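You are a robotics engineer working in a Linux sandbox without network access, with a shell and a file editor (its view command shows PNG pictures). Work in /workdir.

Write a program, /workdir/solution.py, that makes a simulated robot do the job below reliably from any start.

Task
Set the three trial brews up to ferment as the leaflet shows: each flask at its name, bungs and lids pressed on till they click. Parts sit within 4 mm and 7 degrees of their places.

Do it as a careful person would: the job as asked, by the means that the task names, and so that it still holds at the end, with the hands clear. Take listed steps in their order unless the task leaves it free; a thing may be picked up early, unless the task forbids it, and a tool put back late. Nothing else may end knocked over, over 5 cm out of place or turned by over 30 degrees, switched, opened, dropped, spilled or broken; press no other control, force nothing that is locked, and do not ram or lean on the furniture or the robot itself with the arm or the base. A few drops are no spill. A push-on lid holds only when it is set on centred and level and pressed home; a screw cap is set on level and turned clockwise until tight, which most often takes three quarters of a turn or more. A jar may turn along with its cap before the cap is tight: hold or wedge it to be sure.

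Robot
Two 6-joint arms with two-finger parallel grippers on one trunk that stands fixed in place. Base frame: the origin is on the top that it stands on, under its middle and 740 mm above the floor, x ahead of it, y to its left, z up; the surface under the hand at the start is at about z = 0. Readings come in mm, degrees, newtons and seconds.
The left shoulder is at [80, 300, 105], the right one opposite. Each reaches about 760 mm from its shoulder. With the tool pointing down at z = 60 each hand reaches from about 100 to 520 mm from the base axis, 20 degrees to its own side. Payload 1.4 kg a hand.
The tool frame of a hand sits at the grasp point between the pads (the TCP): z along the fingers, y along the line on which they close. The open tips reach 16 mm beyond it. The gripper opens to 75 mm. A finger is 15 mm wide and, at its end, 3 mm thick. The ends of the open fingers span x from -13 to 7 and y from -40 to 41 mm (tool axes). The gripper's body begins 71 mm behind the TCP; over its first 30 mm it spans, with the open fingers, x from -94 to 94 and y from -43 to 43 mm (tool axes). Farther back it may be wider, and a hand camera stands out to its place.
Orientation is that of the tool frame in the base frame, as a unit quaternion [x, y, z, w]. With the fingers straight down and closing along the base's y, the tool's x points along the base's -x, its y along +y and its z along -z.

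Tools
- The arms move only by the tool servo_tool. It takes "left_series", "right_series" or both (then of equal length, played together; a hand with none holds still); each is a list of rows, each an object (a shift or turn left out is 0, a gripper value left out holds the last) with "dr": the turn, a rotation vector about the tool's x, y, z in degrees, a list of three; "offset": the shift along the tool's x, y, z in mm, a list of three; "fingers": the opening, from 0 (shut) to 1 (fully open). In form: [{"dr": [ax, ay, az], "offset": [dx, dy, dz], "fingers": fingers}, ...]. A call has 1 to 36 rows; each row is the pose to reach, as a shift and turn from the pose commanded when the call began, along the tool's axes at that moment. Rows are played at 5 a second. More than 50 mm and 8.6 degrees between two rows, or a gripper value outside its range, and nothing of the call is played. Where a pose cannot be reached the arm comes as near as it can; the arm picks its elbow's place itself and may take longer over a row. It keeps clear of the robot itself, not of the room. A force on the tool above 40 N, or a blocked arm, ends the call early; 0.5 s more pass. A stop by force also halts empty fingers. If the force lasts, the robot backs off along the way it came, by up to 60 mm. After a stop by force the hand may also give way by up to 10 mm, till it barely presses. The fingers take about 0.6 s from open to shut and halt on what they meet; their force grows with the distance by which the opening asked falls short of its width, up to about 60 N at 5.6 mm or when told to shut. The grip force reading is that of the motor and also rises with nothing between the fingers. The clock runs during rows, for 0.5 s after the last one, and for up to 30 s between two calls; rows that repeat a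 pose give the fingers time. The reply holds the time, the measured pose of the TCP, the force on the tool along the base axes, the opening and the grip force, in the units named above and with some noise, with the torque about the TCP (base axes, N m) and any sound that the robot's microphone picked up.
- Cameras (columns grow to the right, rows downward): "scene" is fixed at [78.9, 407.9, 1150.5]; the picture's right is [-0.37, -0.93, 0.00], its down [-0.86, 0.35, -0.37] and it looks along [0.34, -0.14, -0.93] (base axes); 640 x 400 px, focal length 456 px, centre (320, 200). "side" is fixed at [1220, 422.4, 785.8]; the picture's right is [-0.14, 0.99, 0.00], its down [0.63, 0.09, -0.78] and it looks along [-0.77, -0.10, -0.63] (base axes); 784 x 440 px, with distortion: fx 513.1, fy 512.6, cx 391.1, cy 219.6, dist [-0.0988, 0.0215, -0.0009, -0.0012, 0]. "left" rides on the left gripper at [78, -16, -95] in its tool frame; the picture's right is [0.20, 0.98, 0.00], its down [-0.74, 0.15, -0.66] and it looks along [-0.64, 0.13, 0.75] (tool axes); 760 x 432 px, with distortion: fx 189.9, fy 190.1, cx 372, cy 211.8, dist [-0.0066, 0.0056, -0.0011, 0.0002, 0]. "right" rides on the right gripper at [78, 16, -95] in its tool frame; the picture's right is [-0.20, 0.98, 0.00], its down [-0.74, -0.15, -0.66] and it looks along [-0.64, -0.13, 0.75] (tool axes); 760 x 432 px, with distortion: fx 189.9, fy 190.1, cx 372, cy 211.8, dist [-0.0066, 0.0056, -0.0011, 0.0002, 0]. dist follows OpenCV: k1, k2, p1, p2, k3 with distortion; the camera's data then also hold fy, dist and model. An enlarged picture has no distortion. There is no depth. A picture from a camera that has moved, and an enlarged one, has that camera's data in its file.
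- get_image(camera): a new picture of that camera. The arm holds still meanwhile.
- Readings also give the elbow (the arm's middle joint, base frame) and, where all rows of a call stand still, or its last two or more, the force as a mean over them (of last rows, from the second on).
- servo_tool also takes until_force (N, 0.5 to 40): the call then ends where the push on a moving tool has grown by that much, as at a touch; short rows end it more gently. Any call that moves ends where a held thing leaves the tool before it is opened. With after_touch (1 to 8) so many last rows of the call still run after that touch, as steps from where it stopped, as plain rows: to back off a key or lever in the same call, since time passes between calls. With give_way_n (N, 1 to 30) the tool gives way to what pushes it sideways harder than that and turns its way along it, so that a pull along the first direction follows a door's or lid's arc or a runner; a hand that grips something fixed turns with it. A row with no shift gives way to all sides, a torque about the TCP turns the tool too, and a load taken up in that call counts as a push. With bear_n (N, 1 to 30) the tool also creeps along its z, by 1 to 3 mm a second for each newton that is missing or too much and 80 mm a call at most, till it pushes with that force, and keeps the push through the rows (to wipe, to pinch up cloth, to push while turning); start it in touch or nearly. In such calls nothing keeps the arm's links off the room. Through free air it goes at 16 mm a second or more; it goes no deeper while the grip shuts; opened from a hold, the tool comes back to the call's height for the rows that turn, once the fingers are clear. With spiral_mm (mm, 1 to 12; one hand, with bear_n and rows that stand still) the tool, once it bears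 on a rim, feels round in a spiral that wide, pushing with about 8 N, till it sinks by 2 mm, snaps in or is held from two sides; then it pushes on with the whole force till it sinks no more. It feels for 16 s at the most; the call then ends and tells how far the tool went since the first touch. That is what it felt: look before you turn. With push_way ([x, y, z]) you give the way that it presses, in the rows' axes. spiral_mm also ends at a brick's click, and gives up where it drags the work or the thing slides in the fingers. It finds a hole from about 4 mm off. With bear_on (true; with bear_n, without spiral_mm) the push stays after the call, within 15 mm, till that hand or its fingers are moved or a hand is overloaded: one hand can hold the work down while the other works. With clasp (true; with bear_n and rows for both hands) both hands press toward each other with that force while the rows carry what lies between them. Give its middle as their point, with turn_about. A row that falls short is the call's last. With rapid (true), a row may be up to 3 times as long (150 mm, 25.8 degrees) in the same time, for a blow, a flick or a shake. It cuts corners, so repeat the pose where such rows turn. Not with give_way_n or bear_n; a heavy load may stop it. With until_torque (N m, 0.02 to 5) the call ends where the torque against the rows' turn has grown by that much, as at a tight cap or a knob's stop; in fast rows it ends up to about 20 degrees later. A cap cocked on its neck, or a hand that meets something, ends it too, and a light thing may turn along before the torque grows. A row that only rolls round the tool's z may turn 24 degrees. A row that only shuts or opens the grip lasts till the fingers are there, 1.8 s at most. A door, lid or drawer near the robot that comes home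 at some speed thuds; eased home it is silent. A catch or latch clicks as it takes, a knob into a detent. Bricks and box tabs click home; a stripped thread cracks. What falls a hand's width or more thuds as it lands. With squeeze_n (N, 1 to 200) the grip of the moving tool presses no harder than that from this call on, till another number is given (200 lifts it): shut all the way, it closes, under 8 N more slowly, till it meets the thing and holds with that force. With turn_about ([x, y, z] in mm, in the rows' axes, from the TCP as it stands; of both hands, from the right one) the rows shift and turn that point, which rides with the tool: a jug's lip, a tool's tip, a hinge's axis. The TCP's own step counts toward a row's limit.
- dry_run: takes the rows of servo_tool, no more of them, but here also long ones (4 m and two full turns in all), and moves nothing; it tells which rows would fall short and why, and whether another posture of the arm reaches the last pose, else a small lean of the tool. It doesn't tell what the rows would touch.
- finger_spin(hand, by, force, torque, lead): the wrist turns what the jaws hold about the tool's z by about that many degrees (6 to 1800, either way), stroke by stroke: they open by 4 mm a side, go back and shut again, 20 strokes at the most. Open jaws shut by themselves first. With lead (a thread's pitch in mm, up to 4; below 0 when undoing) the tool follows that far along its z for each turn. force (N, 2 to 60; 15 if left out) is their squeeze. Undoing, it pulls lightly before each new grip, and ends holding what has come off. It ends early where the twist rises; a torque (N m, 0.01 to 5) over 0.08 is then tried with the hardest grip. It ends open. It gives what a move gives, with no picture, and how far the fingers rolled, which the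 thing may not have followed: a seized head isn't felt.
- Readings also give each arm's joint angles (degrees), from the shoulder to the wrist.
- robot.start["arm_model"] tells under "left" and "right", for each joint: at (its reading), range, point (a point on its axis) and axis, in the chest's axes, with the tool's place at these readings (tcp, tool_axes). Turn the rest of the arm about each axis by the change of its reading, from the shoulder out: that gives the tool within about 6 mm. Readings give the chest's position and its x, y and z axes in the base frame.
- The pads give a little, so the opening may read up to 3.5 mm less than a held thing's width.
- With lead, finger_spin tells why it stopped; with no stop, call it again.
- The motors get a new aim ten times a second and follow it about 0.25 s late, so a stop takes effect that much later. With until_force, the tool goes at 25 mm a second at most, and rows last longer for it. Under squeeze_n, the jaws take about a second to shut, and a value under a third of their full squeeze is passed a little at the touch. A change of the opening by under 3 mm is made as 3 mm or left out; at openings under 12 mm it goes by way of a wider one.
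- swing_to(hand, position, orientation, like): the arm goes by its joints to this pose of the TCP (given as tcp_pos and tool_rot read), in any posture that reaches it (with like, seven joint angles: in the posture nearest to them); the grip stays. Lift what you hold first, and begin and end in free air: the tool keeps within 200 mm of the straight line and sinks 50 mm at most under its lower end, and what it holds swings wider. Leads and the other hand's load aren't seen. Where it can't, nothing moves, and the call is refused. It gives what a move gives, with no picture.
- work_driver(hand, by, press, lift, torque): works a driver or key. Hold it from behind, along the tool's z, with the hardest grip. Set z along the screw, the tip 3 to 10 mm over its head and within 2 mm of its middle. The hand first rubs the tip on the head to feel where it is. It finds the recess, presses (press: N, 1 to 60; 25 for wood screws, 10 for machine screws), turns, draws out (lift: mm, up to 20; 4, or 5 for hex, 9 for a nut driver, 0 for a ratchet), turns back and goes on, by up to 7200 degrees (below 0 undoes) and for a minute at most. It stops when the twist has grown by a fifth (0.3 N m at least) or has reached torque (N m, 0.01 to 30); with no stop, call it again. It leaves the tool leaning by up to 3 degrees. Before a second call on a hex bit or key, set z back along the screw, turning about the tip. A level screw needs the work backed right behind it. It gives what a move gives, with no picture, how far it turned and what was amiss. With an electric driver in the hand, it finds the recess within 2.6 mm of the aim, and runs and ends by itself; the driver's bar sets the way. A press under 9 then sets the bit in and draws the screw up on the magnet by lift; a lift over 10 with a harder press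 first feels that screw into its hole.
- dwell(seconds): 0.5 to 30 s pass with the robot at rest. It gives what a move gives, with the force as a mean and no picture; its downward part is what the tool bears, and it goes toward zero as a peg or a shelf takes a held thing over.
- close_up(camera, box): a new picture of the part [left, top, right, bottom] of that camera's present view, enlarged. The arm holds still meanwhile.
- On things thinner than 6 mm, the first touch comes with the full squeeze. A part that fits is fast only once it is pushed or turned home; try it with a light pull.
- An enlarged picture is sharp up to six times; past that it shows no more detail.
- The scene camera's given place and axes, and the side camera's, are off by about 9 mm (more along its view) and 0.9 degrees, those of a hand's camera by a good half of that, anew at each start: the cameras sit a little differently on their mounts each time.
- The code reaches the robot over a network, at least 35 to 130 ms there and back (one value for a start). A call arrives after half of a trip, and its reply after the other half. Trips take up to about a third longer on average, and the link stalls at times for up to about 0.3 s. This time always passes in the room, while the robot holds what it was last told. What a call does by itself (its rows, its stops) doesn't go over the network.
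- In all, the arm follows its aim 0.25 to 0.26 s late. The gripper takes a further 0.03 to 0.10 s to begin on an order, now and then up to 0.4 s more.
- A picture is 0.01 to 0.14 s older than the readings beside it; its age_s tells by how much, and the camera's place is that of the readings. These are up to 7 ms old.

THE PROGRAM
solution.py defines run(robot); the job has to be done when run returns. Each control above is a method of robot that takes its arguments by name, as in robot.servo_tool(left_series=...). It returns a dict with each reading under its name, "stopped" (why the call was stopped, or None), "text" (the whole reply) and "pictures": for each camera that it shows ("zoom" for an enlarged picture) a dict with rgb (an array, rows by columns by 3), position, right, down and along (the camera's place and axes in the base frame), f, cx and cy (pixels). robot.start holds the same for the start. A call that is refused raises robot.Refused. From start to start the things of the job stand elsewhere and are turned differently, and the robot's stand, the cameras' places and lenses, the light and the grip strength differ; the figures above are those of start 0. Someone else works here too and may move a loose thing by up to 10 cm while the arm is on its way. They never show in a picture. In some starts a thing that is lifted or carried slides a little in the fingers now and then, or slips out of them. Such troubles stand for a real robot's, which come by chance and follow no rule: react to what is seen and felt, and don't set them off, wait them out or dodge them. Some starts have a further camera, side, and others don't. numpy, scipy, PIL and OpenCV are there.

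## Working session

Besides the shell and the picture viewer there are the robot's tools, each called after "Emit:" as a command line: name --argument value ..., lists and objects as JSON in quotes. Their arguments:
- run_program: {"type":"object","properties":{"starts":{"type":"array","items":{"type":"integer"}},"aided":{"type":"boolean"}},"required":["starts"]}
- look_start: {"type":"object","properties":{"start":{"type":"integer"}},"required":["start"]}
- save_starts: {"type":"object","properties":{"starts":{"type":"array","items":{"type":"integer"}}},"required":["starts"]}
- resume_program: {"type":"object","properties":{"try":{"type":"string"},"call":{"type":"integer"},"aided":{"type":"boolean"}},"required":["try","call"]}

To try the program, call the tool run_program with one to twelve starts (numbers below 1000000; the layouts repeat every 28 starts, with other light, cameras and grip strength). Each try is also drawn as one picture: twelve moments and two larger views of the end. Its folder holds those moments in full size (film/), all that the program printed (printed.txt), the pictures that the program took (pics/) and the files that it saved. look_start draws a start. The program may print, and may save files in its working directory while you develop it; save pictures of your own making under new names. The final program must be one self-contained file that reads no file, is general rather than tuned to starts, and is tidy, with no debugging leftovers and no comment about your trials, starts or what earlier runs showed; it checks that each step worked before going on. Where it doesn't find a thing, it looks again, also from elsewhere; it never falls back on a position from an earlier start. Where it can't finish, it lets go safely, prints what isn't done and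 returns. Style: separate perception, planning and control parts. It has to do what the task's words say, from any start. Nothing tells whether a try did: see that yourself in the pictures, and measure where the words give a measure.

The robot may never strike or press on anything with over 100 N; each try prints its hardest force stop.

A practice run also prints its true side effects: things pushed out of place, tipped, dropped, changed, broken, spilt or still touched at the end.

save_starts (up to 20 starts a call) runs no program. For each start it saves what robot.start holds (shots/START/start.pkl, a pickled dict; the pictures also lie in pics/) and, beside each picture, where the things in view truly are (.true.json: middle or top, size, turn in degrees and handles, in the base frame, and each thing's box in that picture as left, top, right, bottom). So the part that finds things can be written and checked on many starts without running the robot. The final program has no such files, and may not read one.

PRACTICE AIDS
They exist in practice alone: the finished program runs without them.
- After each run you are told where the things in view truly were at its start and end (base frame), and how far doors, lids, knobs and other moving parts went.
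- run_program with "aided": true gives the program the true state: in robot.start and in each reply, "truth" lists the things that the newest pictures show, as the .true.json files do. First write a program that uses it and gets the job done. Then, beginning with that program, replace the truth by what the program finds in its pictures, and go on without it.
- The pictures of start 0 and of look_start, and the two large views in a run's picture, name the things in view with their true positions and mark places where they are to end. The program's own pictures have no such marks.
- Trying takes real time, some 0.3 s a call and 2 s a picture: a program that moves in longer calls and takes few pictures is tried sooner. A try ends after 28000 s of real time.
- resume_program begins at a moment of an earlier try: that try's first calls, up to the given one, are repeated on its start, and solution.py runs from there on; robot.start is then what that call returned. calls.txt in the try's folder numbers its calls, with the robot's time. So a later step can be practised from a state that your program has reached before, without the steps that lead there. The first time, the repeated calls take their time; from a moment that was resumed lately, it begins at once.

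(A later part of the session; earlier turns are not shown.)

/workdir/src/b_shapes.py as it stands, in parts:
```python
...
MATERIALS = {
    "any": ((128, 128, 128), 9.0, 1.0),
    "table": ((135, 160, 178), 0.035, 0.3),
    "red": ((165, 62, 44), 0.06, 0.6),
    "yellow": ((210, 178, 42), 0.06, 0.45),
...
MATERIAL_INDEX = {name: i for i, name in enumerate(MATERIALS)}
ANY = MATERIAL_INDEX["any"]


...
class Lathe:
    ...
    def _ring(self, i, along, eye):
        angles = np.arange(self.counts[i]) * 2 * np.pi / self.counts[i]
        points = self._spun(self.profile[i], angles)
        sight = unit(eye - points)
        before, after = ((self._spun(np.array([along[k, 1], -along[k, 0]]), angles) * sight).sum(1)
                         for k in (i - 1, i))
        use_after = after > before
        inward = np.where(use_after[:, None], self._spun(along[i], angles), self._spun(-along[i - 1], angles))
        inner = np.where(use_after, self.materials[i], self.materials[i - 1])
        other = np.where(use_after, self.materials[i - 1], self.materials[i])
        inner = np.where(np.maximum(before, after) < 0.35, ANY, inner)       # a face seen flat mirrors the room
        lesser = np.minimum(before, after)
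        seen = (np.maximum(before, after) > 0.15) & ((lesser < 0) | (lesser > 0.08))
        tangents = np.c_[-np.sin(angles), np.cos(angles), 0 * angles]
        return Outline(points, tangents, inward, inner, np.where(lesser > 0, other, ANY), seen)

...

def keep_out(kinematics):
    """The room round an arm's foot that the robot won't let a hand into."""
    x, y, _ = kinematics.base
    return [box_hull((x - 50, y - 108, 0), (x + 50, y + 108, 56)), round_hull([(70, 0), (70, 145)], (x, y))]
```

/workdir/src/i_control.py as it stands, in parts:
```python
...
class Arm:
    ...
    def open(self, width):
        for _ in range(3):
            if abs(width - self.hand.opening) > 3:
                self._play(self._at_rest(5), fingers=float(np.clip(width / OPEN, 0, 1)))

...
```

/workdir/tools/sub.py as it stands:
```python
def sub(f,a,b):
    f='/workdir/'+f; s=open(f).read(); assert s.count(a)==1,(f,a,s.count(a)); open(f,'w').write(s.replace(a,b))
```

```bash
cd /workdir; cat src/e_eyes.py; cat tools/debug.py tools/build.sh
```

```text
# ======================================================================================
# PERCEPTION: taking pictures and reading things from them
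# ======================================================================================

class Camera(Body):
    """A fixed camera, or one that rides on a hand."""

    def __init__(self, name, data, hand):
        self.lens = Picture(data)
        self.mount = self.lens.pose if hand is None else inverse(hand.kinematics.forward(hand.read)) @ self.lens.pose
        self.balance = np.ones(3)
        super().__init__(name, self.mount, hand)

    def sees(self, points):
        return self.lens.contains(apply(inverse(self.pose), points))

    def box_round(self, points, margin):
        """The part of the view that holds these points, with a margin in mm; None if it has none of them."""
        points = apply(inverse(self.pose), points)
        points = points[points[:, 2] > 15]
        if not self.lens.contains(points).any():
            return None
        pixels, pad = self.lens.project(points), margin * self.lens.focal / points[:, 2:]
        low, high = np.maximum((pixels - pad).min(0), 0), np.minimum((pixels + pad).max(0), self.lens.size)
        half = np.maximum(high - low, self.lens.size / 6) / 2
        middle = np.clip((low + high) / 2, half, self.lens.size - half)
        return [int(v) for v in (*(middle - half), *(middle + half))]


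class Group:
    """Several bodies as one shape, in the axes of the first."""

    def __init__(self, bodies, hidden):
        self.bodies, self.hidden = bodies, hidden
        self.poses = [inverse(bodies[0].pose) @ body.pose for body in bodies]

    def outline(self, eye):
        parts = []
        for body, pose in zip(self.bodies, self.poses):
            part = body.shape.outline(apply(inverse(pose), eye))
            part = part.pick(part.seen & ~self.hidden(body, apply(body.pose, part.points)))
            parts.append(Outline(apply(pose, part.points), part.tangents @ pose[:3, :3].T,
                                 part.inward @ pose[:3, :3].T, part.inner, part.outer, True))
        return Outline.join(parts)


class Eyes:
    """Takes pictures and feeds what they show into the world's filter."""

    GOOD = 0.42          # the share of a thing's edges that must be found
    ENOUGH = {"bung": 0.46, "float": 0.5, "lid": 0.48, "cup": 0.48, **dict.fromkeys(VESSELS, 0.36)}

    def __init__(self, link, world):
        self.link, self.world = link, world
        self.rng = np.random.default_rng(0)
        self.cameras = {}
        for name in link.start["pictures"]:
            hand, data = world.hands.get(name), link.call("get_image", camera=name)["pictures"][name]
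            doubt = spread((3, 3, 6), 0.5) if hand else spread((6, 6, 12), 0.8)
            self.cameras[name] = world.add(Camera(name, data, hand), doubt)
        self.fixed = [camera for camera in self.cameras.values() if camera.parent is None]
        self.overhead = min(self.fixed, key=lambda camera: camera.pose[2, 2])

    def take(self, camera, box=None):
        if box is None:
            data = self.link.call("get_image", camera=camera.kind)["pictures"][camera.kind]
        else:
            data = self.link.call("close_up", camera=camera.kind, box=box)["pictures"]["zoom"]
        picture, hand = Picture(data, camera.balance), camera.parent
        if hand is not None:
            read = hand.kinematics.inverse(picture.pose @ inverse(camera.mount))
            if np.abs(read - hand.read).max() < 1.5 * DEG:
                self.world.set_posture(hand, read)
        return picture

    # ---------------------------------------------------------------- what hides what

    def robot_parts(self, camera):
        """The robot as hulls and balls, less what lies round this camera."""
        hulls, balls = list(MAST), []
        for hand in self.world.hands.values():
            pose = hand.pose
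            hulls += [hull.moved(pose) for hull in finger_hulls(hand.opening) + [GRIPPER_BODY]]
            hulls += foot_hulls(hand.kinematics)
            balls.append(hand.balls(hand.posture))
            if camera.parent is not hand:
                own = camera_balls(hand.kinematics)
                balls.append(np.c_[apply(pose, own[:, :3]), own[:, 3]])
        return hulls, np.concatenate(balls)

    def hidden_test(self, camera, ignore=()):
        """A function that tells which points of a body the camera can't see for other things."""
        eye = camera.pose[:3, 3]
        robot_hulls, balls = self.robot_parts(camera)
        things = {thing: thing.hulls() for thing in self.world.things if thing not in ignore}
        margin = 0.5 if camera.parent else 3.0

        def hidden(body, points):
            length = np.linalg.norm(points - eye, axis=1)
            rays = (points - eye) / length[:, None]
            along = np.clip(rays @ (balls[:, :3] - eye).T, 0, length[:, None])
            out = (np.linalg.norm(eye + along[..., None] * rays[:, None] - balls[:, :3], axis=2) < balls[:, 3]).any(1)
            for hull in robot_hulls:
                out |= hull.hides(points, eye, margin)
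            for thing, hulls in things.items():
                if thing is not body:
                    touching = body is not None and (thing is body.parent or thing.parent is body)
                    for hull in hulls:
                        out |= hull.hides(points, eye, -0.3 if touching else 1.0)
            return out

        return hidden

    def in_view(self, camera, body):
        """The share of a body's edges that the camera would see now."""
        outline = body.shape.outline(apply(inverse(body.pose), camera.pose[:3, 3]))
        points = apply(body.pose, outline.points[outline.seen])
        return np.mean(camera.sees(points) & ~self.hidden_test(camera)(body, points)) if len(points) else 0.0

    # ---------------------------------------------------------------- measuring

    def sight(self, camera, picture, body, shape=None, slack=spread(0.4, 0.4)):
        """Fits a body to a picture, without believing it yet."""
        expected, _ = self.world.relation(body, camera)
        covariance = self.world.doubt(body, camera) + np.diag(slack ** 2)
        test, pose = self.hidden_test(camera), camera.pose

        def hidden(points):
            return np.zeros(len(points), bool) if shape else test(body, apply(pose, points))

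        fits = [EdgeFit(picture, looks, expected, covariance, hidden, self.rng).best()
                for looks in ([shape] if shape else body.looks)]
        return max(filter(None, fits), key=lambda fit: fit.quality, default=None)

    def believe(self, camera, body, sighting, floor=None):
        """Takes a sighting in, with the errors that a picture has beyond its noise."""
        middle = np.zeros(3) if body.shape is None else body.shape.middle
        ray = apply(inverse(sighting.pose), np.zeros(3)) - middle
        errors = np.diag((spread(0.15, 0.35) if floor is None else floor) ** 2)
        errors[:3, :3] += np.outer(ray, ray) * 0.003 ** 2
        about_middle = adjoint(frame(middle))
        errors = about_middle @ errors @ about_middle.T
        information = np.linalg.solve(np.eye(6) + sighting.information @ errors, sighting.information)
        return self.world.observe(body, camera, sighting.pose, information, sighting.twist, limit=6.5)

    def measure(self, camera, picture, body):
        """Measures a body where it is thought to be, if it shows plainly."""
        sighting = self.sight(camera, picture, body)
        return sighting is not None and sighting.quality > 0.5 and self.believe(camera, body, sighting)

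    def track(self, camera, picture, body, slack):
        """Measures a body that may have shifted by about slack since it was last seen."""
        near = self.sight(camera, picture, body)
        far = self.sight(camera, picture, body, slack=np.maximum(slack, spread(2.5, 1)))
        known, enough = near.quality if near else 0, self.ENOUGH.get(body.kind, self.GOOD)
        if known > enough and (far is None or far.quality < known + 0.08) and self.believe(camera, body, near):
            return True
        if far is None or far.quality < max(enough, self.GOOD):
            return False
        self.world.loosen(body, slack)
        if camera.parent is not None and not body.held:
            self.world.shake(camera.parent)
        return self.believe(camera, body, far)

    def close_up(self, camera, bodies, points=None):
        """A picture that just holds these bodies, or these points on them."""
        if points is None:
            points = np.concatenate([apply(body.pose, body.shape.corners) for body in bodies])
        doubt = max(np.sqrt(np.diag(self.world.doubt(body, camera))[:3].max()) for body in bodies)
        box = camera.box_round(points, 5 + 2.5 * doubt)
        return None if box is None else self.take(camera, box)

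    def look(self, camera, bodies, slack=None):
        """Measures in one close-up those of the bodies that are in view; gives those that were seen."""
        bodies = [body for body in bodies if self.in_view(camera, body) > 0.15]
        picture = self.close_up(camera, bodies) if bodies else None
        return [body for body in bodies if picture is not None
                and self.track(camera, picture, body, body.slack if slack is None else slack)]

    def look_round(self, camera, picture):
        """Measures the things that stand in the camera's whole view, which calibrates it and its arm."""
        eye = camera.pose[:3, 3]
        near = [thing for thing in self.world.things if thing.kind != "leaflet" and not thing.held
                and thing.shape.size / np.linalg.norm(apply(thing.pose, thing.shape.middle) - eye) > 0.1
                and self.in_view(camera, thing) > 0.3]
        near.sort(key=lambda thing: -thing.shape.size)
        if near and np.diag(self.world.doubt(near[0], camera))[3:].max() > DEG ** 2:
            sighting = self.sight(camera, picture, near[0], Group(near, self.hidden_test(camera)))
            if sighting is None or sighting.quality < 0.35:
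                return []
            self.believe(camera, near[0], sighting, spread(3, 0.7))
        return [thing for thing in near if self.measure(camera, picture, thing)]

    def sees_float(self, camera, cup):
        """Whether a float shows in a cup's mouth; None if the camera can't look in."""
        if not self.look(camera, [cup]):
            return None
        eye, top = apply(inverse(cup.pose), camera.pose[:3, 3]), FLOAT_SEAT[2] + SHAPES["float"].height
        points = np.vstack([ring(2, top), ring(5, top)])
        at_rim = points + (eye - points) * (cup.shape.height - top) / (eye[2] - top)
        points = apply(cup.pose, points[np.hypot(at_rim[:, 0], at_rim[:, 1]) < 12])
        lids = [thing for thing in self.world.things if thing.parent is cup]
        points = points[~self.hidden_test(camera, lids)(cup, points)]
        if len(points) < 5:
            return None
        picture = self.close_up(camera, [cup])
        colours = picture.colours(picture.project(apply(inverse(camera.pose), points))[None])
        return bool(likeness(colours, MATERIAL_INDEX["yellow"]).mean() > 0.4)

    # ---------------------------------------------------------------- setting the cameras up

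    def balance_colours(self, camera, picture):
        """Takes out the camera's colour cast, judging by the bench between the robot's feet and ahead."""
        points = self.rng.uniform((60, -350, 0), (560, 500, 0), (4000, 3))
        points = points[camera.sees(points)]
        points = points[~self.hidden_test(camera)(None, points)] if self.world.things else points
        if len(points) < 50:
            return
        colours = picture.colours(picture.project(apply(inverse(camera.pose), points))[None])[0]
        bench = np.array(MATERIALS["table"][0], float)
        miss = np.linalg.norm(chroma(colours) - chroma(bench), axis=1)
        colour = np.median(colours[miss <= np.percentile(miss, 40)], axis=0)
        for _ in range(3):
            colour = np.median(colours[np.linalg.norm(chroma(colours) - chroma(colour), axis=1) < 0.04], axis=0)
        gain = bench / colour
        camera.balance = camera.balance * np.clip(gain / gain.mean(), 0.75, 1.33)

    def find_fingers(self, camera):
        """Measures how a hand camera sits, from the open fingers in its picture."""
        hand, shape = camera.parent, open_fingers_shape()
        picture = self.take(camera, camera.box_round(apply(hand.pose, shape.corners), 10))
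        expected, _ = self.world.relation(hand, camera)
        sighting = EdgeFit(picture, shape, expected, self.world.doubt(hand, camera),
                           lambda points: np.zeros(len(points), bool), self.rng).best()
        return sighting is not None and sighting.quality > 0.55 and self.believe(camera, hand, sighting, spread(0.5, 0.8))




# ---- development only ----
import pickle, time, traceback, os
np.set_printoptions(precision=1, suppress=True, linewidth=200)
_LOG = open('log.txt', 'w'); _T0 = time.time(); _DEPTH = [0]; _NOTES = []
def log(*a): print(' ' * _DEPTH[0] + ' '.join(str(x) for x in a), file=_LOG, flush=True)
class Spy:
    def __init__(s, robot): s.r = robot; s.start = robot.start; s.Refused = robot.Refused; s.n = 0; s.t = 0; s.truth = robot.start.get('truth'); s.last = robot.start; s.wait = 0
    def __getattr__(s, name):
        def call(**kw):
            s.n += 1; t = time.time(); r = getattr(s.r, name)(**kw); s.wait += time.time() - t
            if 'time_s' in r: s.t = r['time_s']; s.last = r
            if r.get('truth'): s.truth = r['truth']
            odd = [l for l in r.get('text', '').split('\n') if any(w in l.lower() for w in ('heard', 'short', 'stopped', 'left the'))]
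            if odd: log('!!', s.n, odd)
            return r
        return call
def _name(x):
    if isinstance(x, Body): return x.kind
    if isinstance(x, Seat): return 'on ' + (x.base.kind if x.base else 'bench')
    if isinstance(x, (list, tuple)) and x and isinstance(x[0], Body): return '+'.join(b.kind for b in x)
    if isinstance(x, list) and x and isinstance(x[0], tuple): return ' '.join(a + ':' + b[:2] for a, b in x)
    if isinstance(x, (str, int, bool, Exception)): return str(x)
    if isinstance(x, float): return f'{x:.2f}'
    if isinstance(x, Grip): return f'h{np.degrees(x.heading):.0f}/p{np.degrees(tool_angles(x.tool)[1]):.0f}'
    return ''
def trace(cls, name, after=None):
    f = getattr(cls, name)
    def g(self, *a, **k):
        if after is None: log(f'[{SPY.n} t{SPY.t:.0f}]', name, *([self.hand.side[0].upper()] if cls is Handler else []), *[_name(x) for x in a]); _DEPTH[0] += 1
        try: r = f(self, *a, **k)
        except Failure as e:
            if not hasattr(e, 'logged'): e.logged = 1; log('FAIL', name, e); _NOTES.append(f'{SPY.n} {name}: {str(e)[:70]}')
            raise
        finally:
            if after is None: _DEPTH[0] -= 1
        if after: after(self, r, *a, **k)
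        return r
    setattr(cls, name, g)
def _miss(name):
    def f(self, r, goal, *a, **k):
        h = self.hand; log(f'[{SPY.n}]', name, 'miss', h.pose[:3, 3] - goal[:3, 3], 'z', round(h.pose[2, 3], 1))
    return f
trace(Arm, 'glide', _miss('glide')); trace(Arm, 'come_in', _miss('come_in'))
trace(Arm, 'bear', lambda s, r, push, *a, **k: log(f'[{SPY.n}] bear', round(float(push[2]), 1), s.hand.pose[:3, 3], 'F', SPY.last[s.side + '_force']))
trace(Arm, 'shut', lambda s, r, *a: log(f'[{SPY.n}] shut', s.hand.opening, SPY.last[s.side + '_finger_force']))
_Q = []; _MOVES = []; QUIET = False
_play = Arm._play
def play(self, commands, *a, **k):
    before = self.hand.read.copy(); held = self.world.carried(self.hand); prev = self.hand.command.copy()
    r = _play(self, commands, *a, **k)
    _MOVES.append(dict(n=SPY.n, side=self.side, before=before, read=self.hand.read.copy(), cmds=np.vstack([prev, commands]), push=self.push.copy(), held=held and held.kind, bias=self.bias.copy(), by=traceback.extract_stack()[-2].name))
    return r
Arm._play = play
_sight = Eyes.sight
def sight(self, *a, **k):
    s = _sight(self, *a, **k); _Q.append('-' if s is None else f'{s.quality * 100:.0f}'); return s
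Eyes.sight = sight
_LINE = []; _SEAT = [None]
def _tracked(self, ok, camera, picture, body, slack): _LINE.append(f"{body.kind}{'' if ok else ' NO'} {'/'.join(_Q[-2:])}")
trace(Eyes, 'track', _tracked)
_HEAD = [0]
def _hf(seat, b):
    if b.held: _HEAD[0] = tool_angles(b.parent.pose)[0]
    return turn(2, -_HEAD[0]) @ seat.pose[:3, :3]
def _looked(self, r, camera, bodies, slack=None):
    if _LINE:
        b, seat = bodies[-1], _SEAT[0]
        where = (('off', *(seat.offsets(b) @ _hf(seat, b).T), 'tilt', np.degrees(_hf(seat, b) @ (inverse(seat.pose) @ b.pose)[:3, 2])[:2]) if seat is not None and b not in seat.bases else ('at', b.local[:3, 3], 'tilt', round(np.degrees(tilt_of(b.pose)), 1)))
        log(f'[{SPY.n}]', camera.kind, ', '.join(_LINE), *where, *(['w', b.parent.opening] if b.held else []))
    _LINE.clear()
trace(Eyes, 'look', _looked)
trace(Eyes, 'look_round', lambda s, r, camera, picture: log(f'[{SPY.n}] round', camera.kind, ''.join(b.kind[:2] + ' ' for b in r)))
trace(Eyes, 'find_fingers', lambda s, r, camera: log('fingers', camera.kind, r))
trace(Eyes, 'sees_float', lambda s, r, *a: log('float seen', r))
trace(Finder, '_fit', lambda s, r, camera, picture, kind, pose, *a: log(f'[{SPY.n}] fit', kind, pose[:2, 3].round(), None if r is None else (round(float(r.quality), 2), r.count)))
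trace(Finder, 'search', lambda s, r, camera: log('missing', s.missing()))
trace(Finder, 'strayed', lambda s, r, camera, picture: r and log('strayed', camera.kind, [(b.kind, b.pose[:2, 3].round()) for b in r]))
trace(Finder, 'find_again', lambda s, r, thing, camera: log('again', camera.kind, thing.kind, r, thing.pose[:2, 3]))
def _true(thing): return [(t['name'][-5:], [int(v) for v in t['centre']], int(t['yaw'])) for t in SPY.truth or [] if np.linalg.norm(np.array(t['centre'][:2]) - thing.pose[:2, 3]) < 45]
_put = Handler.put
def put(self, seat):
    _SEAT[0] = seat; thing = self.load
    try: return _put(self, seat)
    finally:
        _SEAT[0] = None
        if SPY.truth: log('true', _true(thing))
Handler.put = put
trace(Planner, 'leaving', lambda s, r, hand, thing, seat: thing.held and log('leaving', round(r.score.max(), 2), _name(r.best(thing))))
trace(Job, 'choose', lambda s, r, *a: log('chose', r[0], round(r[1].score, 2), r[1].thing.pose[:2, 3]))
for _n in ('park', 'take', 'put', '_lower', '_fasten', '_let_go'): trace(Handler, _n)
for _n in ('survey', 'place', 'recover', 'find'): trace(Job, _n)
class _P(pickle.Pickler):
    def persistent_id(s, o):
        if o is SPY: return 'robot'
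        for k, v in SHAPES.items():
            if o is v: return 'shape:' + k
        if isinstance(o, type) and globals().get(o.__name__) is o: return 'class:' + o.__name__
        if isinstance(o, np.ndarray) and o.ndim == 3 and o.shape[0] > 100: return 'none'
class _U(pickle.Unpickler):
    def persistent_load(s, p): return SPY if p == 'robot' else None if p == 'none' else SHAPES[p[6:]] if p[:6] == 'shape:' else globals()[p[6:]]
_JOB = []
def _save(self, r, *a):
    with open(f'ck_{SPY.n}.pkl', 'wb') as f: _P(f).dump(self)
    log(f'== checkpoint {SPY.n} placed {len(self.placed)} real {time.time() - _T0:.0f} wait {SPY.wait:.0f}'); _JOB[:] = [self]
    if STOP is not None and len(self.placed) >= STOP: raise SystemExit
trace(Job, 'survey', _save); trace(Job, 'place', _save)
_run = run
def run(robot):
    global SPY
    SPY = Spy(robot)
    try:
        if RESUME:
            SPY.n = int(RESUME.split('_')[-1][:-4]); job = _U(open(RESUME, 'rb')).load()
            for H in job.handlers.values(): H.clicks = job.link.clicks; job.world.__dict__.setdefault('berth', 0.)
            (EXTRA or Job.work)(job)
        else: _run(SPY)
    except SystemExit: pass
    except Exception: log(''.join(l for l in traceback.format_exc().splitlines(True) if ', in g' not in l and '^^' not in l and 'r = f(' not in l)); print(traceback.format_exc().strip().split('\n')[-1])
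    pickle.dump(_MOVES, open('moves.pkl', 'wb'))
    print(f'placed {len(_JOB[0].placed) if _JOB else 0} calls {SPY.n} sim {SPY.t:.0f} real {time.time() - _T0:.0f} wait {SPY.wait:.0f}', _NOTES[:8])
#!/bin/bash
# build.sh final | build.sh STOP [RESUME [extra.py]]
cd /workdir
cat src/[a-y]_*.py > solution.py
if [ "$1" != final ]; then
  printf '\nSTOP=%s; RESUME="%s"; EXTRA=None\n' "${1:-None}" "$2" >> solution.py
  cat tools/debug.py $3 >> solution.py
fi
python3 -m py_compile solution.py
```

```bash
cd /workdir; cat src/c_edges.py; cat tools/t34.py; cat tools/dev.py
```

```text
# ======================================================================================
# PERCEPTION: fitting a shape's edges to a picture
# ======================================================================================

class Picture:
    """A picture with its lens. Its pose is the one that the robot reports."""

    def __init__(self, data, balance=np.ones(3)):
        self.rgb = np.asarray(data["rgb"], np.float32) * np.float32(balance)
        self.size = np.array(self.rgb.shape[1::-1])
        self.focal = np.array([data["f"], data.get("fy", data["f"])], float)
        self.centre = np.array([data["cx"], data["cy"]], float) - 0.5
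        self.distortion = data.get("dist")
        axes = np.array([data["right"], data["down"], data["along"]], float).T
        self.pose = frame(data["position"], Rotation.from_matrix(axes).as_matrix())

    def project(self, points):
        """Pixels of points given in the camera's axes."""
        depth = np.maximum(points[..., 2], 1.0)
        x, y = np.clip(points[..., 0] / depth, -4, 4), np.clip(points[..., 1] / depth, -4, 4)
        if self.distortion is not None:
            k1, k2, p1, p2, k3 = self.distortion
            r = np.minimum(x * x + y * y, 6.0)
            gain = 1 + r * (k1 + r * (k2 + r * k3))
            x, y = (x * gain + 2 * p1 * x * y + p2 * (r + 2 * x * x),
                    y * gain + 2 * p2 * x * y + p1 * (r + 2 * y * y))
        return np.stack([x, y], -1) * self.focal + self.centre

    def contains(self, points, border=3):
        pixels = self.project(points)
        return (points[..., 2] > 15) & (pixels > border).all(-1) & (pixels < self.size - 1 - border).all(-1)

    def colours(self, pixels, image=None):
        flat = np.float32(pixels).reshape(-1, pixels.shape[-2], 2)
        image = self.rgb if image is None else image
        rows = [cv2.remap(image, flat[i:i + 30000], None, cv2.INTER_LINEAR, borderMode=cv2.BORDER_REPLICATE)
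                for i in range(0, len(flat), 30000)]
        return np.concatenate(rows).reshape(pixels.shape[:-1] + image.shape[2:])


def chroma(rgb):
    red, green, blue = rgb[..., 0], rgb[..., 1], rgb[..., 2]
    return np.stack([red - green, (red + green) / 2 - blue], -1) / (red + green + blue + 20)[..., None]


MATERIAL_CHROMA = chroma(np.array([m[0] for m in MATERIALS.values()], float))
MATERIAL_SPREAD, MATERIAL_PALE = np.array([m[1:] for m in MATERIALS.values()]).T


def likeness(rgb, material):
    """From 0 to 1: how well colours suit a material, in any brightness."""
    hue, want = chroma(rgb), MATERIAL_CHROMA[material]
    share = (hue * want).sum(-1) / ((want * want).sum(-1) + 1e-9)
    miss = hue - np.clip(share, MATERIAL_PALE[material], 1.5)[..., None] * want
    return 1 / (1 + ((miss * miss).sum(-1) / MATERIAL_SPREAD[material] ** 2) ** 2)


class Profiles:
    """The edges that a picture has across each sample of an outline, and how the pose moves them."""

    def __init__(self, picture, outline, pose, spread, widest):
        """pose: the thing in the camera's axes; spread: a root of that pose's covariance."""
        points = apply(pose, outline.points)
        pixels = picture.project(points)
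        slopes = np.stack([picture.project(points + 0.05 * axis) - pixels for axis in pose[:3, :3].T], -1) / 0.05
        tangents = unit(np.einsum("nij,nj->ni", slopes, outline.tangents))
        normals = tangents[:, ::-1] * (-1, 1)
        normals *= np.where(np.einsum("ni,nij,nj->n", normals, slopes, outline.inward) < 0, -1, 1)[:, None]
        shifts = np.einsum("ni,nij->nj", normals, slopes)
        self.pixels, self.normals = pixels, normals
        self.jacobian = np.c_[shifts, np.cross(outline.points, shifts)]
        self.scale = np.median(np.linalg.norm(slopes, 2, axis=(1, 2)))       # pixels per mm
        self.sigma = np.linalg.norm(self.jacobian @ spread, axis=1)
        self.reach = int(np.clip(3.3 * np.percentile(self.sigma, 85) + 5, 6, widest))
        self.grain = float(np.clip(0.22 * self.scale, 0.7, 1.6))
        self._find_edges(picture, outline, tangents)

    def _find_edges(self, picture, outline, tangents):
        gap = int(round(2.2 * self.grain))
        steps = np.arange(-self.reach - gap, self.reach + gap + 1.0)
        lines = self.pixels[:, None] + steps[:, None] * self.normals[:, None]
        beside = np.linspace(-1, 1, 5) * np.clip(0.7 * self.scale, 1, 4)
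        strips = np.mean([picture.colours(lines + b * tangents[:, None]) for b in beside], axis=0)
        slope = np.linalg.norm(gaussian_filter1d(strips, self.grain, axis=1, order=1), axis=2) * 2.5 * self.grain
        smooth = gaussian_filter1d(strips, 0.7 * self.grain, axis=1)
        inner, outer = smooth[:, 2 * gap:], smooth[:, :-2 * gap]
        count = slope.shape[1]
        left, middle, right = (slope[:, gap + k:count - gap + k] for k in (-1, 0, 1))
        peak = (middle > left) & (middle >= right) & (middle > 3)
        self.offsets = steps[gap:-gap] + np.where(peak, (left - right) / (2 * (left - 2 * middle + right) - 1e-6), 0)
        own, other = outline.inner[:, None], outline.outer[:, None]
        suits = likeness(inner, own) * np.where(other == ANY, 1, 0.2 + 0.8 * likeness(outer, other))
        stands_out = np.where((other == ANY) & (MATERIAL_PALE[own] > 0.4) & (own != ANY),
                              1 - 0.75 * likeness(outer, own), 1)
        contrast = middle ** 2 / (middle ** 2 + np.where(own == ANY, 9.0, 12.0) ** 2)
        inside = ((lines[:, gap:-gap] > gap) & (lines[:, gap:-gap] < picture.size - 1 - gap)).all(-1)
        self.strength = peak * inside * contrast * suits * stands_out

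    def scores(self, moves, width):
        """How well each row of edge shifts meets edges, judged at a width in pixels."""
        heat = np.zeros_like(self.strength)
        for k in range(-int(2.5 * width), int(2.5 * width) + 1):
            heat = np.maximum(heat, np.roll(self.strength, k, axis=1) * np.exp(-0.5 * (k / width) ** 2))
        heat[:, [0, -1]] = 0
        columns = np.clip(np.rint(moves).astype(int) + self.reach, 0, 2 * self.reach)
        return np.log(0.15 + heat)[np.arange(len(heat)), columns].mean(1)

    def nearest(self, moves, width):
        """The best edge near each shifted sample: its offset and its weight."""
        weights = self.strength * np.exp(-0.5 * ((self.offsets - moves[:, None]) / width) ** 2)
        rows, best = np.arange(len(moves)), weights.argmax(1)
        return self.offsets[rows, best], weights[rows, best]


class Sighting:
    """A thing's pose in a camera's axes as the picture alone has it: pose, twist and information."""

    def __init__(self, pose, twist, information, quality, count):
        self.pose, self.twist, self.information = pose, twist, information
        self.quality, self.count = quality, count


class EdgeFit:
    """Looks for a shape near an expected pose, within that pose's covariance."""

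    EVIDENCE = 40.0      # how many independent edge samples a thing is worth
    FEWEST = 14

    def __init__(self, picture, shape, expected, covariance, hidden, rng):
        """hidden(points) tells which points, in the camera's axes, lie behind something else."""
        self.picture, self.shape, self.expected, self.hidden, self.rng = picture, shape, expected, hidden, rng
        values, vectors = np.linalg.eigh(covariance)
        self.spread = vectors * np.sqrt(np.maximum(values, 1e-12))

    def pose_at(self, guess):
        return self.expected @ twist_to_frame(self.spread @ guess)

    def profiles(self, guess, widest):
        pose = self.pose_at(guess)
        outline = self.shape.outline(inverse(pose)[:3, 3])
        outline = outline.pick(outline.seen & self.picture.contains(apply(pose, outline.points)))
        if len(outline.points) >= self.FEWEST:
            outline = outline.pick(~self.hidden(apply(pose, outline.points)))
        if len(outline.points) < self.FEWEST:
            return None
        return Profiles(self.picture, outline, pose, self.spread, widest)

    def search(self, profiles):
        """A few distinct guesses at which many edges meet."""
        effect = profiles.jacobian @ self.spread
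        guesses = np.vstack([np.zeros(6), 1.3 * self.rng.standard_normal((3000, 6))])
        width = max(0.3 * np.median(profiles.sigma), profiles.grain)
        gram = effect.T @ effect / len(effect)
        while True:
            scores = self.EVIDENCE * profiles.scores(guesses @ effect.T, width) - 0.5 * (guesses ** 2).sum(1)
            leaders = self._distinct(guesses[np.argsort(-scores)[:300]], effect, width, 12)
            if width <= profiles.grain:
                return self._distinct(leaders, effect, 3 * width, 4)
            scatter = np.linalg.cholesky(np.linalg.inv(3 * gram / width ** 2 + 3 * np.eye(6)))
            guesses = np.repeat(leaders, 120, axis=0)
            guesses = np.vstack([leaders, guesses + self.rng.standard_normal(guesses.shape) @ scatter.T])
            width = max(0.6 * width, profiles.grain)

    @staticmethod
    def _distinct(guesses, effect, apart, most):
        moves, kept = guesses @ effect.T, []
        free = np.ones(len(guesses), bool)
        while free.any() and len(kept) < most:
            kept.append(int(np.argmax(free)))
            free &= np.sqrt(((moves - moves[kept[-1]]) ** 2).mean(1)) > apart
        return guesses[kept]

    def refine(self, guess):
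        """Pulls a guess onto the edges near it; gives its score and the sighting."""
        for widths in ((4, 3, 2), (2, 1.5, 1.2, 1.2)):
            profiles = self.profiles(guess, 16)
            if profiles is None:
                return -np.inf, None
            effect, origin = profiles.jacobian @ self.spread, guess
            noise = np.hypot(0.35, 0.12 * profiles.scale)
            for width in widths:
                offsets, found = profiles.nearest(effect @ (guess - origin), width * profiles.grain)
                weights = found * min(1, self.EVIDENCE / max(found.sum(), 1)) / noise ** 2
                gram = (effect.T * weights) @ effect
                guess = np.linalg.solve(gram + np.eye(6), (effect.T * weights) @ offsets + gram @ origin)
        information = (profiles.jacobian.T * weights) @ profiles.jacobian
        twist = np.linalg.lstsq(information, (profiles.jacobian.T * weights) @ offsets, rcond=1e-9)[0]
        score = self.EVIDENCE * np.log(0.15 + found).mean() - 0.5 * guess @ guess
        return score, Sighting(self.pose_at(origin), twist, information, found.mean(), len(found))

    def best(self):
        profiles = self.profiles(np.zeros(6), 150)
        if profiles is None:
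            return None
        return max((self.refine(guess) for guess in self.search(profiles)), key=lambda fit: fit[0])[1]


exec(open('tools/dev.py').read())
np.set_printoptions(precision=1)
job=checkpoint('runs/041_start0/ck_521.pkl'); cam=job.eyes.cameras['left']; hand=cam.parent
rng=np.random.default_rng(0); ims=[]
hid=lambda p:np.any([h.hides(apply(cam.local,p),cam.local[:3,3],.5) for h in finger_hulls(19.2)],axis=0)
for n in (533,538,542,544,555):
    pic,m,f=pic_of('runs/041_start0',n,job)
    R=tool_rotation(0,45*DEG); local=frame((15.3,-.7,25.7),R.T)
    s=EdgeFit(pic,SHAPES['float'],inverse(cam.local)@local,np.diag(spread(3,5)**2),hid,rng).best()
    P=cam.local@s.pose; print(n,f[-12:],round(s.quality,2),s.count,P[:3,3],np.degrees(np.arctan2(P[0,2],-P[2,2])),np.degrees(P[1,2]), np.sqrt(np.diag(np.linalg.inv(s.information+np.diag(spread(30,50)**-2))))*[1,1,1,57,57,57])
    im=draw(pic,[(SHAPES['float'],s.pose,(255,0,255))]); c=pic.project(apply(s.pose,(0,0,15))[None])[0].astype(int); r=int(35*pic.focal[0]/np.linalg.norm(s.pose[:3,3]))
    ims.append(cv2.resize(cv2.getRectSubPix(im,(2*r,2*r),(float(c[0]),float(c[1]))),(260,260),interpolation=cv2.INTER_AREA))
grid(ims,5,'/tmp/m.png')
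import sys,json,pickle,glob,time
exec(''.join(open(f).read() for f in sorted(glob.glob('/workdir/src/[a-y]_*.py'))))
np.set_printoptions(precision=2,suppress=True,linewidth=180)
def load(path):
    d=json.load(open(path[:-4]+'.json')); d['rgb']=cv2.imread(path)[:,:,::-1].copy(); return d
def draw(pic,items,scale=1,img=None):
    if img is None: img=cv2.resize(np.clip(pic.rgb,0,255).astype(np.uint8),None,fx=scale,fy=scale,interpolation=cv2.INTER_CUBIC)
    for shape,pose,col in items:
        if getattr(shape,'pieces',1):
            o=shape.outline(inverse(pose)[:3,3]); P=apply(pose,o.points[o.seen])
        else: P=apply(pose,shape.corners)
        P=P[pic.contains(P)]
        for u in (pic.project(P)+.5)*scale-.5: cv2.circle(img,(int(u[0]*16),int(u[1]*16)),16 if getattr(shape,'pieces',1) else 64,col,-1,cv2.LINE_AA,4)
    return img
def grid(imgs,cols,path,w=None):
    if w: imgs=[cv2.resize(i,(w,int(i.shape[0]*w/i.shape[1])),interpolation=cv2.INTER_AREA) for i in imgs]
    H=max(i.shape[0] for i in imgs);W=max(i.shape[1] for i in imgs);rows=(len(imgs)+cols-1)//cols
    s=np.zeros((H*rows,W*cols,3),np.uint8)
    for k,i in enumerate(imgs): s[k//cols*H:k//cols*H+i.shape[0],k%cols*W:k%cols*W+i.shape[1]]=i
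    cv2.imwrite(path,s[:,:,::-1])
KIND={'flask stand':'stand','cider flask':'cider','plum wine flask':'plum','ginger beer flask':'ginger','catch jar':'water','airlock cup':'cup','airlock float':'float','bored bung':'bung','airlock lid':'lid','airlock holder':'holder','blow-off tube':'tube','leaflet':'leaflet'}
def true_bodies(s):
    sys.path.insert(0,'/workdir/tools'); from truth import things
    out=[]
    for t in things(s):
        k=KIND[t['name']]; y=t['yaw']*DEG; p=np.array([*t['centre'][:2],t['foot_top_z'][0]])
        if k=='tube': y+=np.pi; p=p-46.3*np.array([np.cos(y),np.sin(y),0])
        out.append((k,upright(p,y)))
    return out
class _U(pickle.Unpickler):
    def persistent_load(s, p): return None if p in ('robot','none') else SHAPES[p[6:]] if p[:6] == 'shape:' else globals()[p[6:]]
def checkpoint(path): return _U(open(path,'rb')).load()
def picture_at(run, job, side='left', which=-1):
    cam=job.eyes.cameras[side]; want=(cam.parent.kinematics.forward(cam.parent.read)@cam.mount)[:3,3]
    fs=[f for f in sorted(glob.glob(run+'/pics/*zoom.json')) if np.linalg.norm(json.load(open(f))['position']-want)<.4]
    return Picture(load(fs[which][:-5]+'.png'),cam.balance), fs
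def pic_of(run,n,job,side='left'):
    """the first close-up of the hand camera after move n"""
    k=Kinematics(side); cam=job.eyes.cameras[side]; m=[m for m in pickle.load(open(f'{run}/moves.pkl','rb')) if m['n']<=n and m['side']==side][-1]
    J={f:json.load(open(f))['position'] for f in sorted(glob.glob(f'{run}/pics/*zoom.json'))}; want=(k.forward(m['read'])@cam.mount)[:3,3]
    f=min(J,key=lambda f:np.linalg.norm(J[f]-want)); return Picture(load(f[:-5]+'.png'),cam.balance),m,f
```

```bash
cd /workdir; cat src/f_find.py
```

```text
# ======================================================================================
# PERCEPTION: finding things whose place isn't known
# ======================================================================================

def rim(half_length, half_width, height):
    """Points round a level rectangle."""
    sides = [(x, s * half_width, height) for x in np.linspace(-half_length, half_length, 9) for s in (-1, 1)]
    ends = [(s * half_length, y, height) for y in np.linspace(-0.7, 0.7, 4) * half_width for s in (-1, 1)]
    return np.array(sides + ends)


class Marks:
    """Points in a thing that show its colour, and points just beside it. A round thing's x faces the camera."""

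    def __init__(self, material, inside, beside, brightness=(0, 9), oblong=False, bench=0.8):
        """brightness: the least and the most, as a share of the bench's; bench: how much it counts beside it."""
        self.material, self.inside, self.beside = MATERIAL_INDEX[material], np.vstack(inside), np.vstack(beside)
        self.brightness, self.oblong, self.bench = brightness, oblong, bench
        self.radius = np.hypot(*self.inside[:, :2].T).max()


MARKS = {
    "leaflet": Marks("paper", [rim(203, 90, 4), rim(203, 45, 130), rim(203, 1, 257)],
                     [rim(222, 110, 0), rim(222, 50, 130), rim(210, 0, 282)], (0.4, 9), oblong=True, bench=0),
    "stand": Marks("dark", [rim(192, 30, 20), rim(192, 52, 12)], [rim(216, 72, 12)], (0, 1.15), oblong=True),
    "holder": Marks("wood", [rim(92, 28, 24), rim(60, 28, 10)], [rim(118, 52, 16)], oblong=True),
    "water": Marks("blue", [ring(15, 114), ring(22, 112)], [ring(36, 110, 14)]),
    **{name: Marks(name, [ring(33, 96, 9, 0.45), ring(33, 86, 8, 0.45), ring(33, 20, 4, 0.4)],
                   [ring(48, 10, 8, 0.5), ring(48, 115, 8, 0.5) * (-1, 1, 1)]) for name in BREWS},
    "bung": Marks("red", [ring(10, 27), ring(16, 24)], [ring(29, 20, 14)]),
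    "lid": Marks("green", [ring(7, 10), ring(17, 9)], [ring(29, 6, 14)]),
    "float": Marks("yellow", [ring(6, 8, 5), ring(6, 17, 5), ring(6, 26, 5)], [ring(21, 15, 14)]),
}


class Scan:
    """Looks through a whole picture for the colours of things that stand on the bench."""

    AREA = np.stack(np.meshgrid(np.arange(-150, 1050, 7.0), np.arange(-850, 950, 7.0), 0), -1)[:, :, 0]

    def __init__(self, eyes, camera, ignore=()):
        """Leaves out the robot, and the known things but for those to ignore."""
        self.picture, self.rng = eyes.take(camera), eyes.rng
        self.to_camera, self.eye = inverse(camera.pose), camera.pose[:3, 3]
        self.smooth = cv2.GaussianBlur(self.picture.rgb, (0, 0), 0.6)
        self.bench = likeness(self.smooth, MATERIAL_INDEX["table"])
        brightness = self.smooth.sum(-1)
        self.brightness = brightness / np.median(brightness[self.bench >= min(0.9, self.bench.max())])
        self.covered = np.zeros(brightness.shape, np.uint8)
        hulls, balls = eyes.robot_parts(camera)
        ball = np.vstack([ring(1, 0), ring(0.7, 0.7), ring(0.7, -0.7)])
        for x, y, z, radius in balls:
            self.cover(apply(self.to_camera, radius * ball + (x, y, z)))
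        for hull in hulls + [hull for thing in eyes.world.things if thing not in ignore for hull in thing.hulls()]:
            self.cover(apply(self.to_camera, hull.corners))
        self.area = self._bench_area()
        self.tree = KDTree(self.area[:, :2])

    def _bench_area(self):
        """The points of the grid that lie on the bench, in view and not at its very edge."""
        points = apply(self.to_camera, self.AREA)
        in_view = self.picture.contains(points)
        hue = chroma(self.picture.colours(self.picture.project(points), self.smooth))
        bare = in_view & (np.linalg.norm(hue - MATERIAL_CHROMA[MATERIAL_INDEX["table"]], axis=-1) < 0.04)
        bare = cv2.morphologyEx(np.uint8(bare), cv2.MORPH_OPEN, np.ones((7, 7)), borderValue=0)
        _, labels, stats, _ = cv2.connectedComponentsWithStats(bare)
        sizes = stats[labels, cv2.CC_STAT_AREA] * bare
        bench = np.zeros_like(bare)
        if sizes.any():
            cv2.fillConvexPoly(bench, cv2.convexHull(cv2.findNonZero(np.uint8(sizes > 0.15 * sizes.max()))), 1)
        return self.AREA[in_view & (cv2.erode(bench, np.ones((5, 5))) > 0)]

    def cover(self, corners):
        """Leaves out a convex solid, given in the camera's axes."""
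        if corners[:, 2].min() > 15:
            cv2.fillConvexPoly(self.covered, cv2.convexHull(np.int32(self.picture.project(corners).round())), 1)

    def _maps(self, marks):
        """For each pixel: how well it suits the thing, how well its surroundings, and whether it is seen."""
        own = likeness(self.smooth, marks.material) ** 2
        own *= (self.brightness > marks.brightness[0]) & (self.brightness < marks.brightness[1])
        maps = np.dstack([own, (1 - marks.bench * (1 - self.bench)) * (1 - own), np.ones_like(own)])
        maps[self.covered > 0] = maps[[0, -1]] = maps[:, [0, -1]] = 0
        return np.float32(maps)

    def _sample(self, maps, points, spots):
        """The means of the maps over points, for each spot (x, y, yaw)."""
        placed = np.einsum("nij,mj->nmi", turn(2, spots[:, 2]), points) + spots[:, None] * (1, 1, 0)
        return self.picture.colours(self.picture.project(apply(self.to_camera, placed)), maps).mean(1)

    def _scores(self, maps, marks, spots):
        if not marks.oblong:
            spots[:, 2] = np.arctan2(self.eye[1] - spots[:, 1], self.eye[0] - spots[:, 0])
        inside, beside = self._sample(maps, marks.inside, spots), self._sample(maps, marks.beside, spots)
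        scores = inside[:, 0] / (0.3 + 0.7 * inside[:, 2]) * beside[:, 1] / (0.2 + 0.8 * beside[:, 2])
        return scores * np.isfinite(self.tree.query(spots[:, :2], distance_upper_bound=0.4 * marks.radius + 8)[0])

    def candidates(self, kind, most):
        """The likeliest poses of a kind of thing, in the camera's axes and best first."""
        marks = MARKS[kind]
        maps = self._maps(marks)
        if not len(self.area):
            return []
        seeds = self.area[self._sample(maps, np.array([(0, 0, marks.inside[:, 2].mean())]), self.area)[:, 0] > 0.3]
        if not len(seeds):
            return []
        scatter = np.array([0.3 * marks.radius + 3, 0.3 * marks.radius + 3, 0.5])
        spots = self.rng.choice(seeds, min(8 * len(seeds), 20000 if marks.oblong else 5000))
        spots[:, 2] = self.rng.uniform(0, np.pi, len(spots))
        spots += turn(2, spots[:, 2])[..., 0] * marks.radius * self.rng.uniform(-0.8, 0.8, (len(spots), 1))
        for shrink in (1, 0.6, 0.35, 0.2, 0.1, 0.05, 0):
            scores = self._scores(maps, marks, spots)
            leaders = self._apart(spots, scores, 0.5 * marks.radius + 10, 2 * most + 8)
            best, best_scores = spots[leaders], scores[leaders]
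            spots = np.repeat(best, 150 if marks.oblong else 30, axis=0)
            spots = np.vstack([best, spots + shrink * scatter * self.rng.standard_normal(spots.shape)])
        return [self.to_camera @ upright((*best[k, :2], 0), best[k, 2])
                for k in self._apart(best, best_scores, marks.radius + 12, most) if best_scores[k] > 0.12]

    @staticmethod
    def _apart(spots, scores, apart, most):
        kept, scores = [], scores.copy()
        while len(kept) < most and scores.max() > -1:
            kept.append(int(scores.argmax()))
            scores[np.linalg.norm(spots[:, :2] - spots[kept[-1], :2], axis=1) < apart] = -2
        return kept


class Finder:
    """Puts the things of the job into the world, and finds those again that have left their place."""

    COUNTS = {"stand": 1, "holder": 1, "bung": 3, "lid": 2, "float": 2, "water": 1, "leaflet": 1,
              "plum": 1, "cider": 1, "ginger": 1, "cup": 2, "tube": 1}
    ON_BENCH = spread((60, 60, 0.3), (0.1, 0.1, 30))

    def __init__(self, eyes):
        self.eyes, self.world = eyes, eyes.world

    def missing(self):
        return [kind for kind, count in self.COUNTS.items() if len(self.world.all(kind)) < count]

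    def search(self, camera):
        """Adds what the camera shows of the things that are still missing."""
        scan = Scan(self.eyes, camera)
        for kind in [kind for kind in self.missing() if kind in MARKS]:
            for seen in scan.candidates(kind, self.COUNTS[kind] + 3):
                if kind not in self.missing():
                    break
                found, sighting = self._confirm(camera, kind, camera.pose @ seen)
                if found in self.missing():
                    thing = self.world.add(Body(found, frame()), self.ON_BENCH)
                    self.world.things.append(thing)
                    self._stand_at(thing, camera, sighting)
                    for hull in thing.shape.hulls:
                        scan.cover(apply(sighting.pose, hull.corners))
        if self.world.all("holder"):
            self._search_holder(camera, self.world.one("holder"))

    def strayed(self, camera, picture):
        """The things on the bench whose colour is missing where the picture should show it."""
        hidden, eye, strays = self.eyes.hidden_test(camera), camera.pose[:3, 3], []
        for thing in self.world.things:
            if thing.parent is None and thing.kind in MARKS and thing.kind != "leaflet":
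                marks, pose = MARKS[thing.kind], thing.pose
                x, y, _ = eye - pose[:3, 3]
                points = apply(pose if marks.oblong else upright(pose[:3, 3], np.arctan2(y, x)), marks.inside)
                shown = camera.sees(points) & ~hidden(thing, points)
                size = marks.radius * picture.focal[0] / np.linalg.norm(eye - pose[:3, 3])
                if shown.mean() > 0.6 and size > 2:
                    colours = picture.colours(picture.project(apply(inverse(camera.pose), points[shown]))[None])
                    if likeness(colours, marks.material).mean() < 0.35:
                        strays.append(thing)
        return strays

    def find_again(self, thing, camera):
        """Looks for a thing on the bench, beginning near where it was."""
        riders = [other for other in self.world.things if other.root is thing]
        found = [camera.pose @ seen for seen in Scan(self.eyes, camera, riders).candidates(thing.kind, 4)]
        for pose in sorted(found, key=lambda pose: np.linalg.norm(pose[:2, 3] - thing.pose[:2, 3])):
            kind, sighting = self._confirm(camera, thing.kind, pose, riders)
            if kind == thing.kind:
                self._stand_at(thing, camera, sighting)
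                return True
        return False

    def _stand_at(self, thing, camera, sighting):
        pose = camera.pose @ sighting.pose
        self.world.reset(thing, upright(pose[:3, 3] * (1, 1, 0), yaw_of(pose)), None, self.ON_BENCH)
        self.eyes.believe(camera, thing, sighting)

    def _occupied(self, kind, pose, ignore=()):
        foot = apply(pose, SHAPES[kind].middle * (1, 1, 0) + (0, 0, 6))
        return any(hull.distance(foot) < 0 for thing in self.world.things if thing not in ignore
                   and thing.kind != "leaflet" for hull in thing.hulls())

    def _fit(self, camera, picture, kind, pose, sigmas, ignore=()):
        hidden, view = self.eyes.hidden_test(camera, ignore), camera.pose
        return EdgeFit(picture, SHAPES[kind], inverse(view) @ pose, np.diag(sigmas ** 2),
                       lambda points: hidden(None, apply(view, points)), self.eyes.rng).best()

    def _confirm(self, camera, kind, pose, ignore=()):
        """What a close-up shows where a kind of thing seems to stand: its kind and sighting, or (None, None)."""
        marks, kinds = MARKS[kind], BREWS if kind in BREWS else (kind,)
        slack = 4 + 0.1 * marks.radius
        box = camera.box_round(apply(pose, SHAPES[kind].corners), 3 * slack)
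        if box is None or self._occupied(kind, pose, ignore):
            return None, None
        picture, sigmas = self.eyes.take(camera, box), spread((slack, slack, 10), (1.2, 1.2, 4))
        fits = [(kind, self._fit(camera, picture, kind, pose @ upright((0, 0, 0), yaw), sigmas, ignore))
                for kind in kinds for yaw in ((0, np.pi) if marks.oblong else (0,))]
        fits = [(kind, sighting) for kind, sighting in fits if sighting and sighting.quality > Eyes.GOOD
                and not self._occupied(kind, camera.pose @ sighting.pose, ignore)]
        return max(fits, key=lambda fit: fit[1].quality, default=(None, None))

    def _search_holder(self, camera, holder):
        """The cups stand in their seats, and the tube in its socket, turned any way."""
        wanted = [("cup", [upright(seat)]) for seat in CUP_SEATS]
        wanted.append(("tube", [upright(TUBE_SEAT, yaw) for yaw in np.arange(12) * np.pi / 6]))
        for kind, guesses in wanted:
            if any(np.linalg.norm(thing.local[:3, 3] - guesses[0][:3, 3]) < 20 for thing in self.world.all(kind)):
                continue
            corners = np.concatenate([apply(holder.pose @ guess, SHAPES[kind].corners) for guess in guesses])
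            picture = self.eyes.close_up(camera, [holder], corners)
            if picture is None:
                continue
            fits = [self._fit(camera, picture, kind, holder.pose @ guess, spread(2.5, (1.5, 1.5, 12)))
                    for guess in guesses]
            best = max(filter(None, fits), key=lambda fit: fit.quality * min(fit.count, 70), default=None)
            if best is not None and best.quality > Eyes.GOOD:
                local = upright(guesses[0][:3, 3], yaw_of(inverse(holder.pose) @ camera.pose @ best.pose))
                thing = self.world.add(Body(kind, local, holder), spread((0.7, 0.7, 0.5), (1, 1, 5)))
                self.world.things.append(thing)
                self.eyes.believe(camera, thing, best)
```

```bash
cd /workdir; python3 tools/t34.py; cp /tmp/m.png /tmp/m0.png
python3 - <<'E'
exec(open('tools/sub.py').read())
sub('src/b_shapes.py','''    "any": ((128, 128, 128), 9.0, 1.0),
''','''    "any": ((128, 128, 128), 9.0, 1.0),
    "sheen": ((128, 128, 128), 9.0, 1.0),
''')
sub('src/b_shapes.py','''ANY = MATERIAL_INDEX["any"]
''','''ANY, SHEEN = MATERIAL_INDEX["any"], MATERIAL_INDEX["sheen"]
''')
sub('src/b_shapes.py','''        inner = np.where(np.maximum(before, after) < 0.35, ANY, inner)       # a face seen flat mirrors the room
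        lesser = np.minimum(before, after)
''','''        lesser = np.minimum(before, after)
        inner = np.where(np.maximum(before, after) < 0.35, ANY, inner)       # a face seen flat mirrors the room
        other = np.where(lesser < 0.35, SHEEN, other)
''')
sub('src/b_shapes.py','\n\n\n\ndef keep_out','\n\n\ndef keep_out')
E
python3 tools/t34.py; python3 -c "
import cv2,numpy as np; cv2.imwrite('/tmp/m.png',np.vstack([cv2.imread('/tmp/m0.png'),cv2.imread('/tmp/m.png')]))"
```

```text
533 86_zoom.json 0.76 38 [15.7 -0.2 24.9] -42.209254882905185 -0.8930820162404639 [ 0.3  0.1  0.2  0.3  0.8 49.7]
538 93_zoom.json 0.84 29 [17.6 -0.5 22. ] -45.33801445192656 -1.5539010667570947 [ 0.5  0.1  0.3  0.5  1.3 49.7]
542 95_zoom.json 0.67 50 [16.5 -0.6 22.9] -39.548924071947 -0.9283223656423049 [ 0.3  0.1  0.1  0.4  0.3 49.7]
544 97_zoom.json 0.61 51 [16.  -0.6 23.4] -39.26101278645432 -1.4585216225856545 [ 0.3  0.1  0.1  0.4  0.4 49.7]
555 08_zoom.json 0.78 36 [15.6 -0.2 25.3] -42.50005322262609 -0.7137094796125768 [ 0.3  0.1  0.2  0.3  0.9 49.7]
533 86_zoom.json 0.95 28 [17.7 -0.6 22. ] -46.86380455382523 -0.9260033592168885 [ 0.4  0.1  0.2  0.4  0.9 49.7]
538 93_zoom.json 0.67 37 [16.3 -0.4 23.6] -41.187224730757464 -0.20123594778277312 [ 0.4  0.1  0.3  0.5  1.1 49.7]
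542 95_zoom.json 0.72 50 [16.5 -0.5 23. ] -39.56022083115174 -1.0722421184832347 [ 0.2  0.1  0.1  0.3  0.3 49.7]
544 97_zoom.json 0.64 48 [16.  -0.5 23.3] -38.989805772198636 -0.8890143399811155 [ 0.2  0.1  0.1  0.3  0.3 49.7]
555 08_zoom.json 0.83 38 [16.7 -0.4 23.3] -44.9349499385561 -0.8874815739411768 [ 0.3  0.1  0.2  0.3  0.8 49.7]
```

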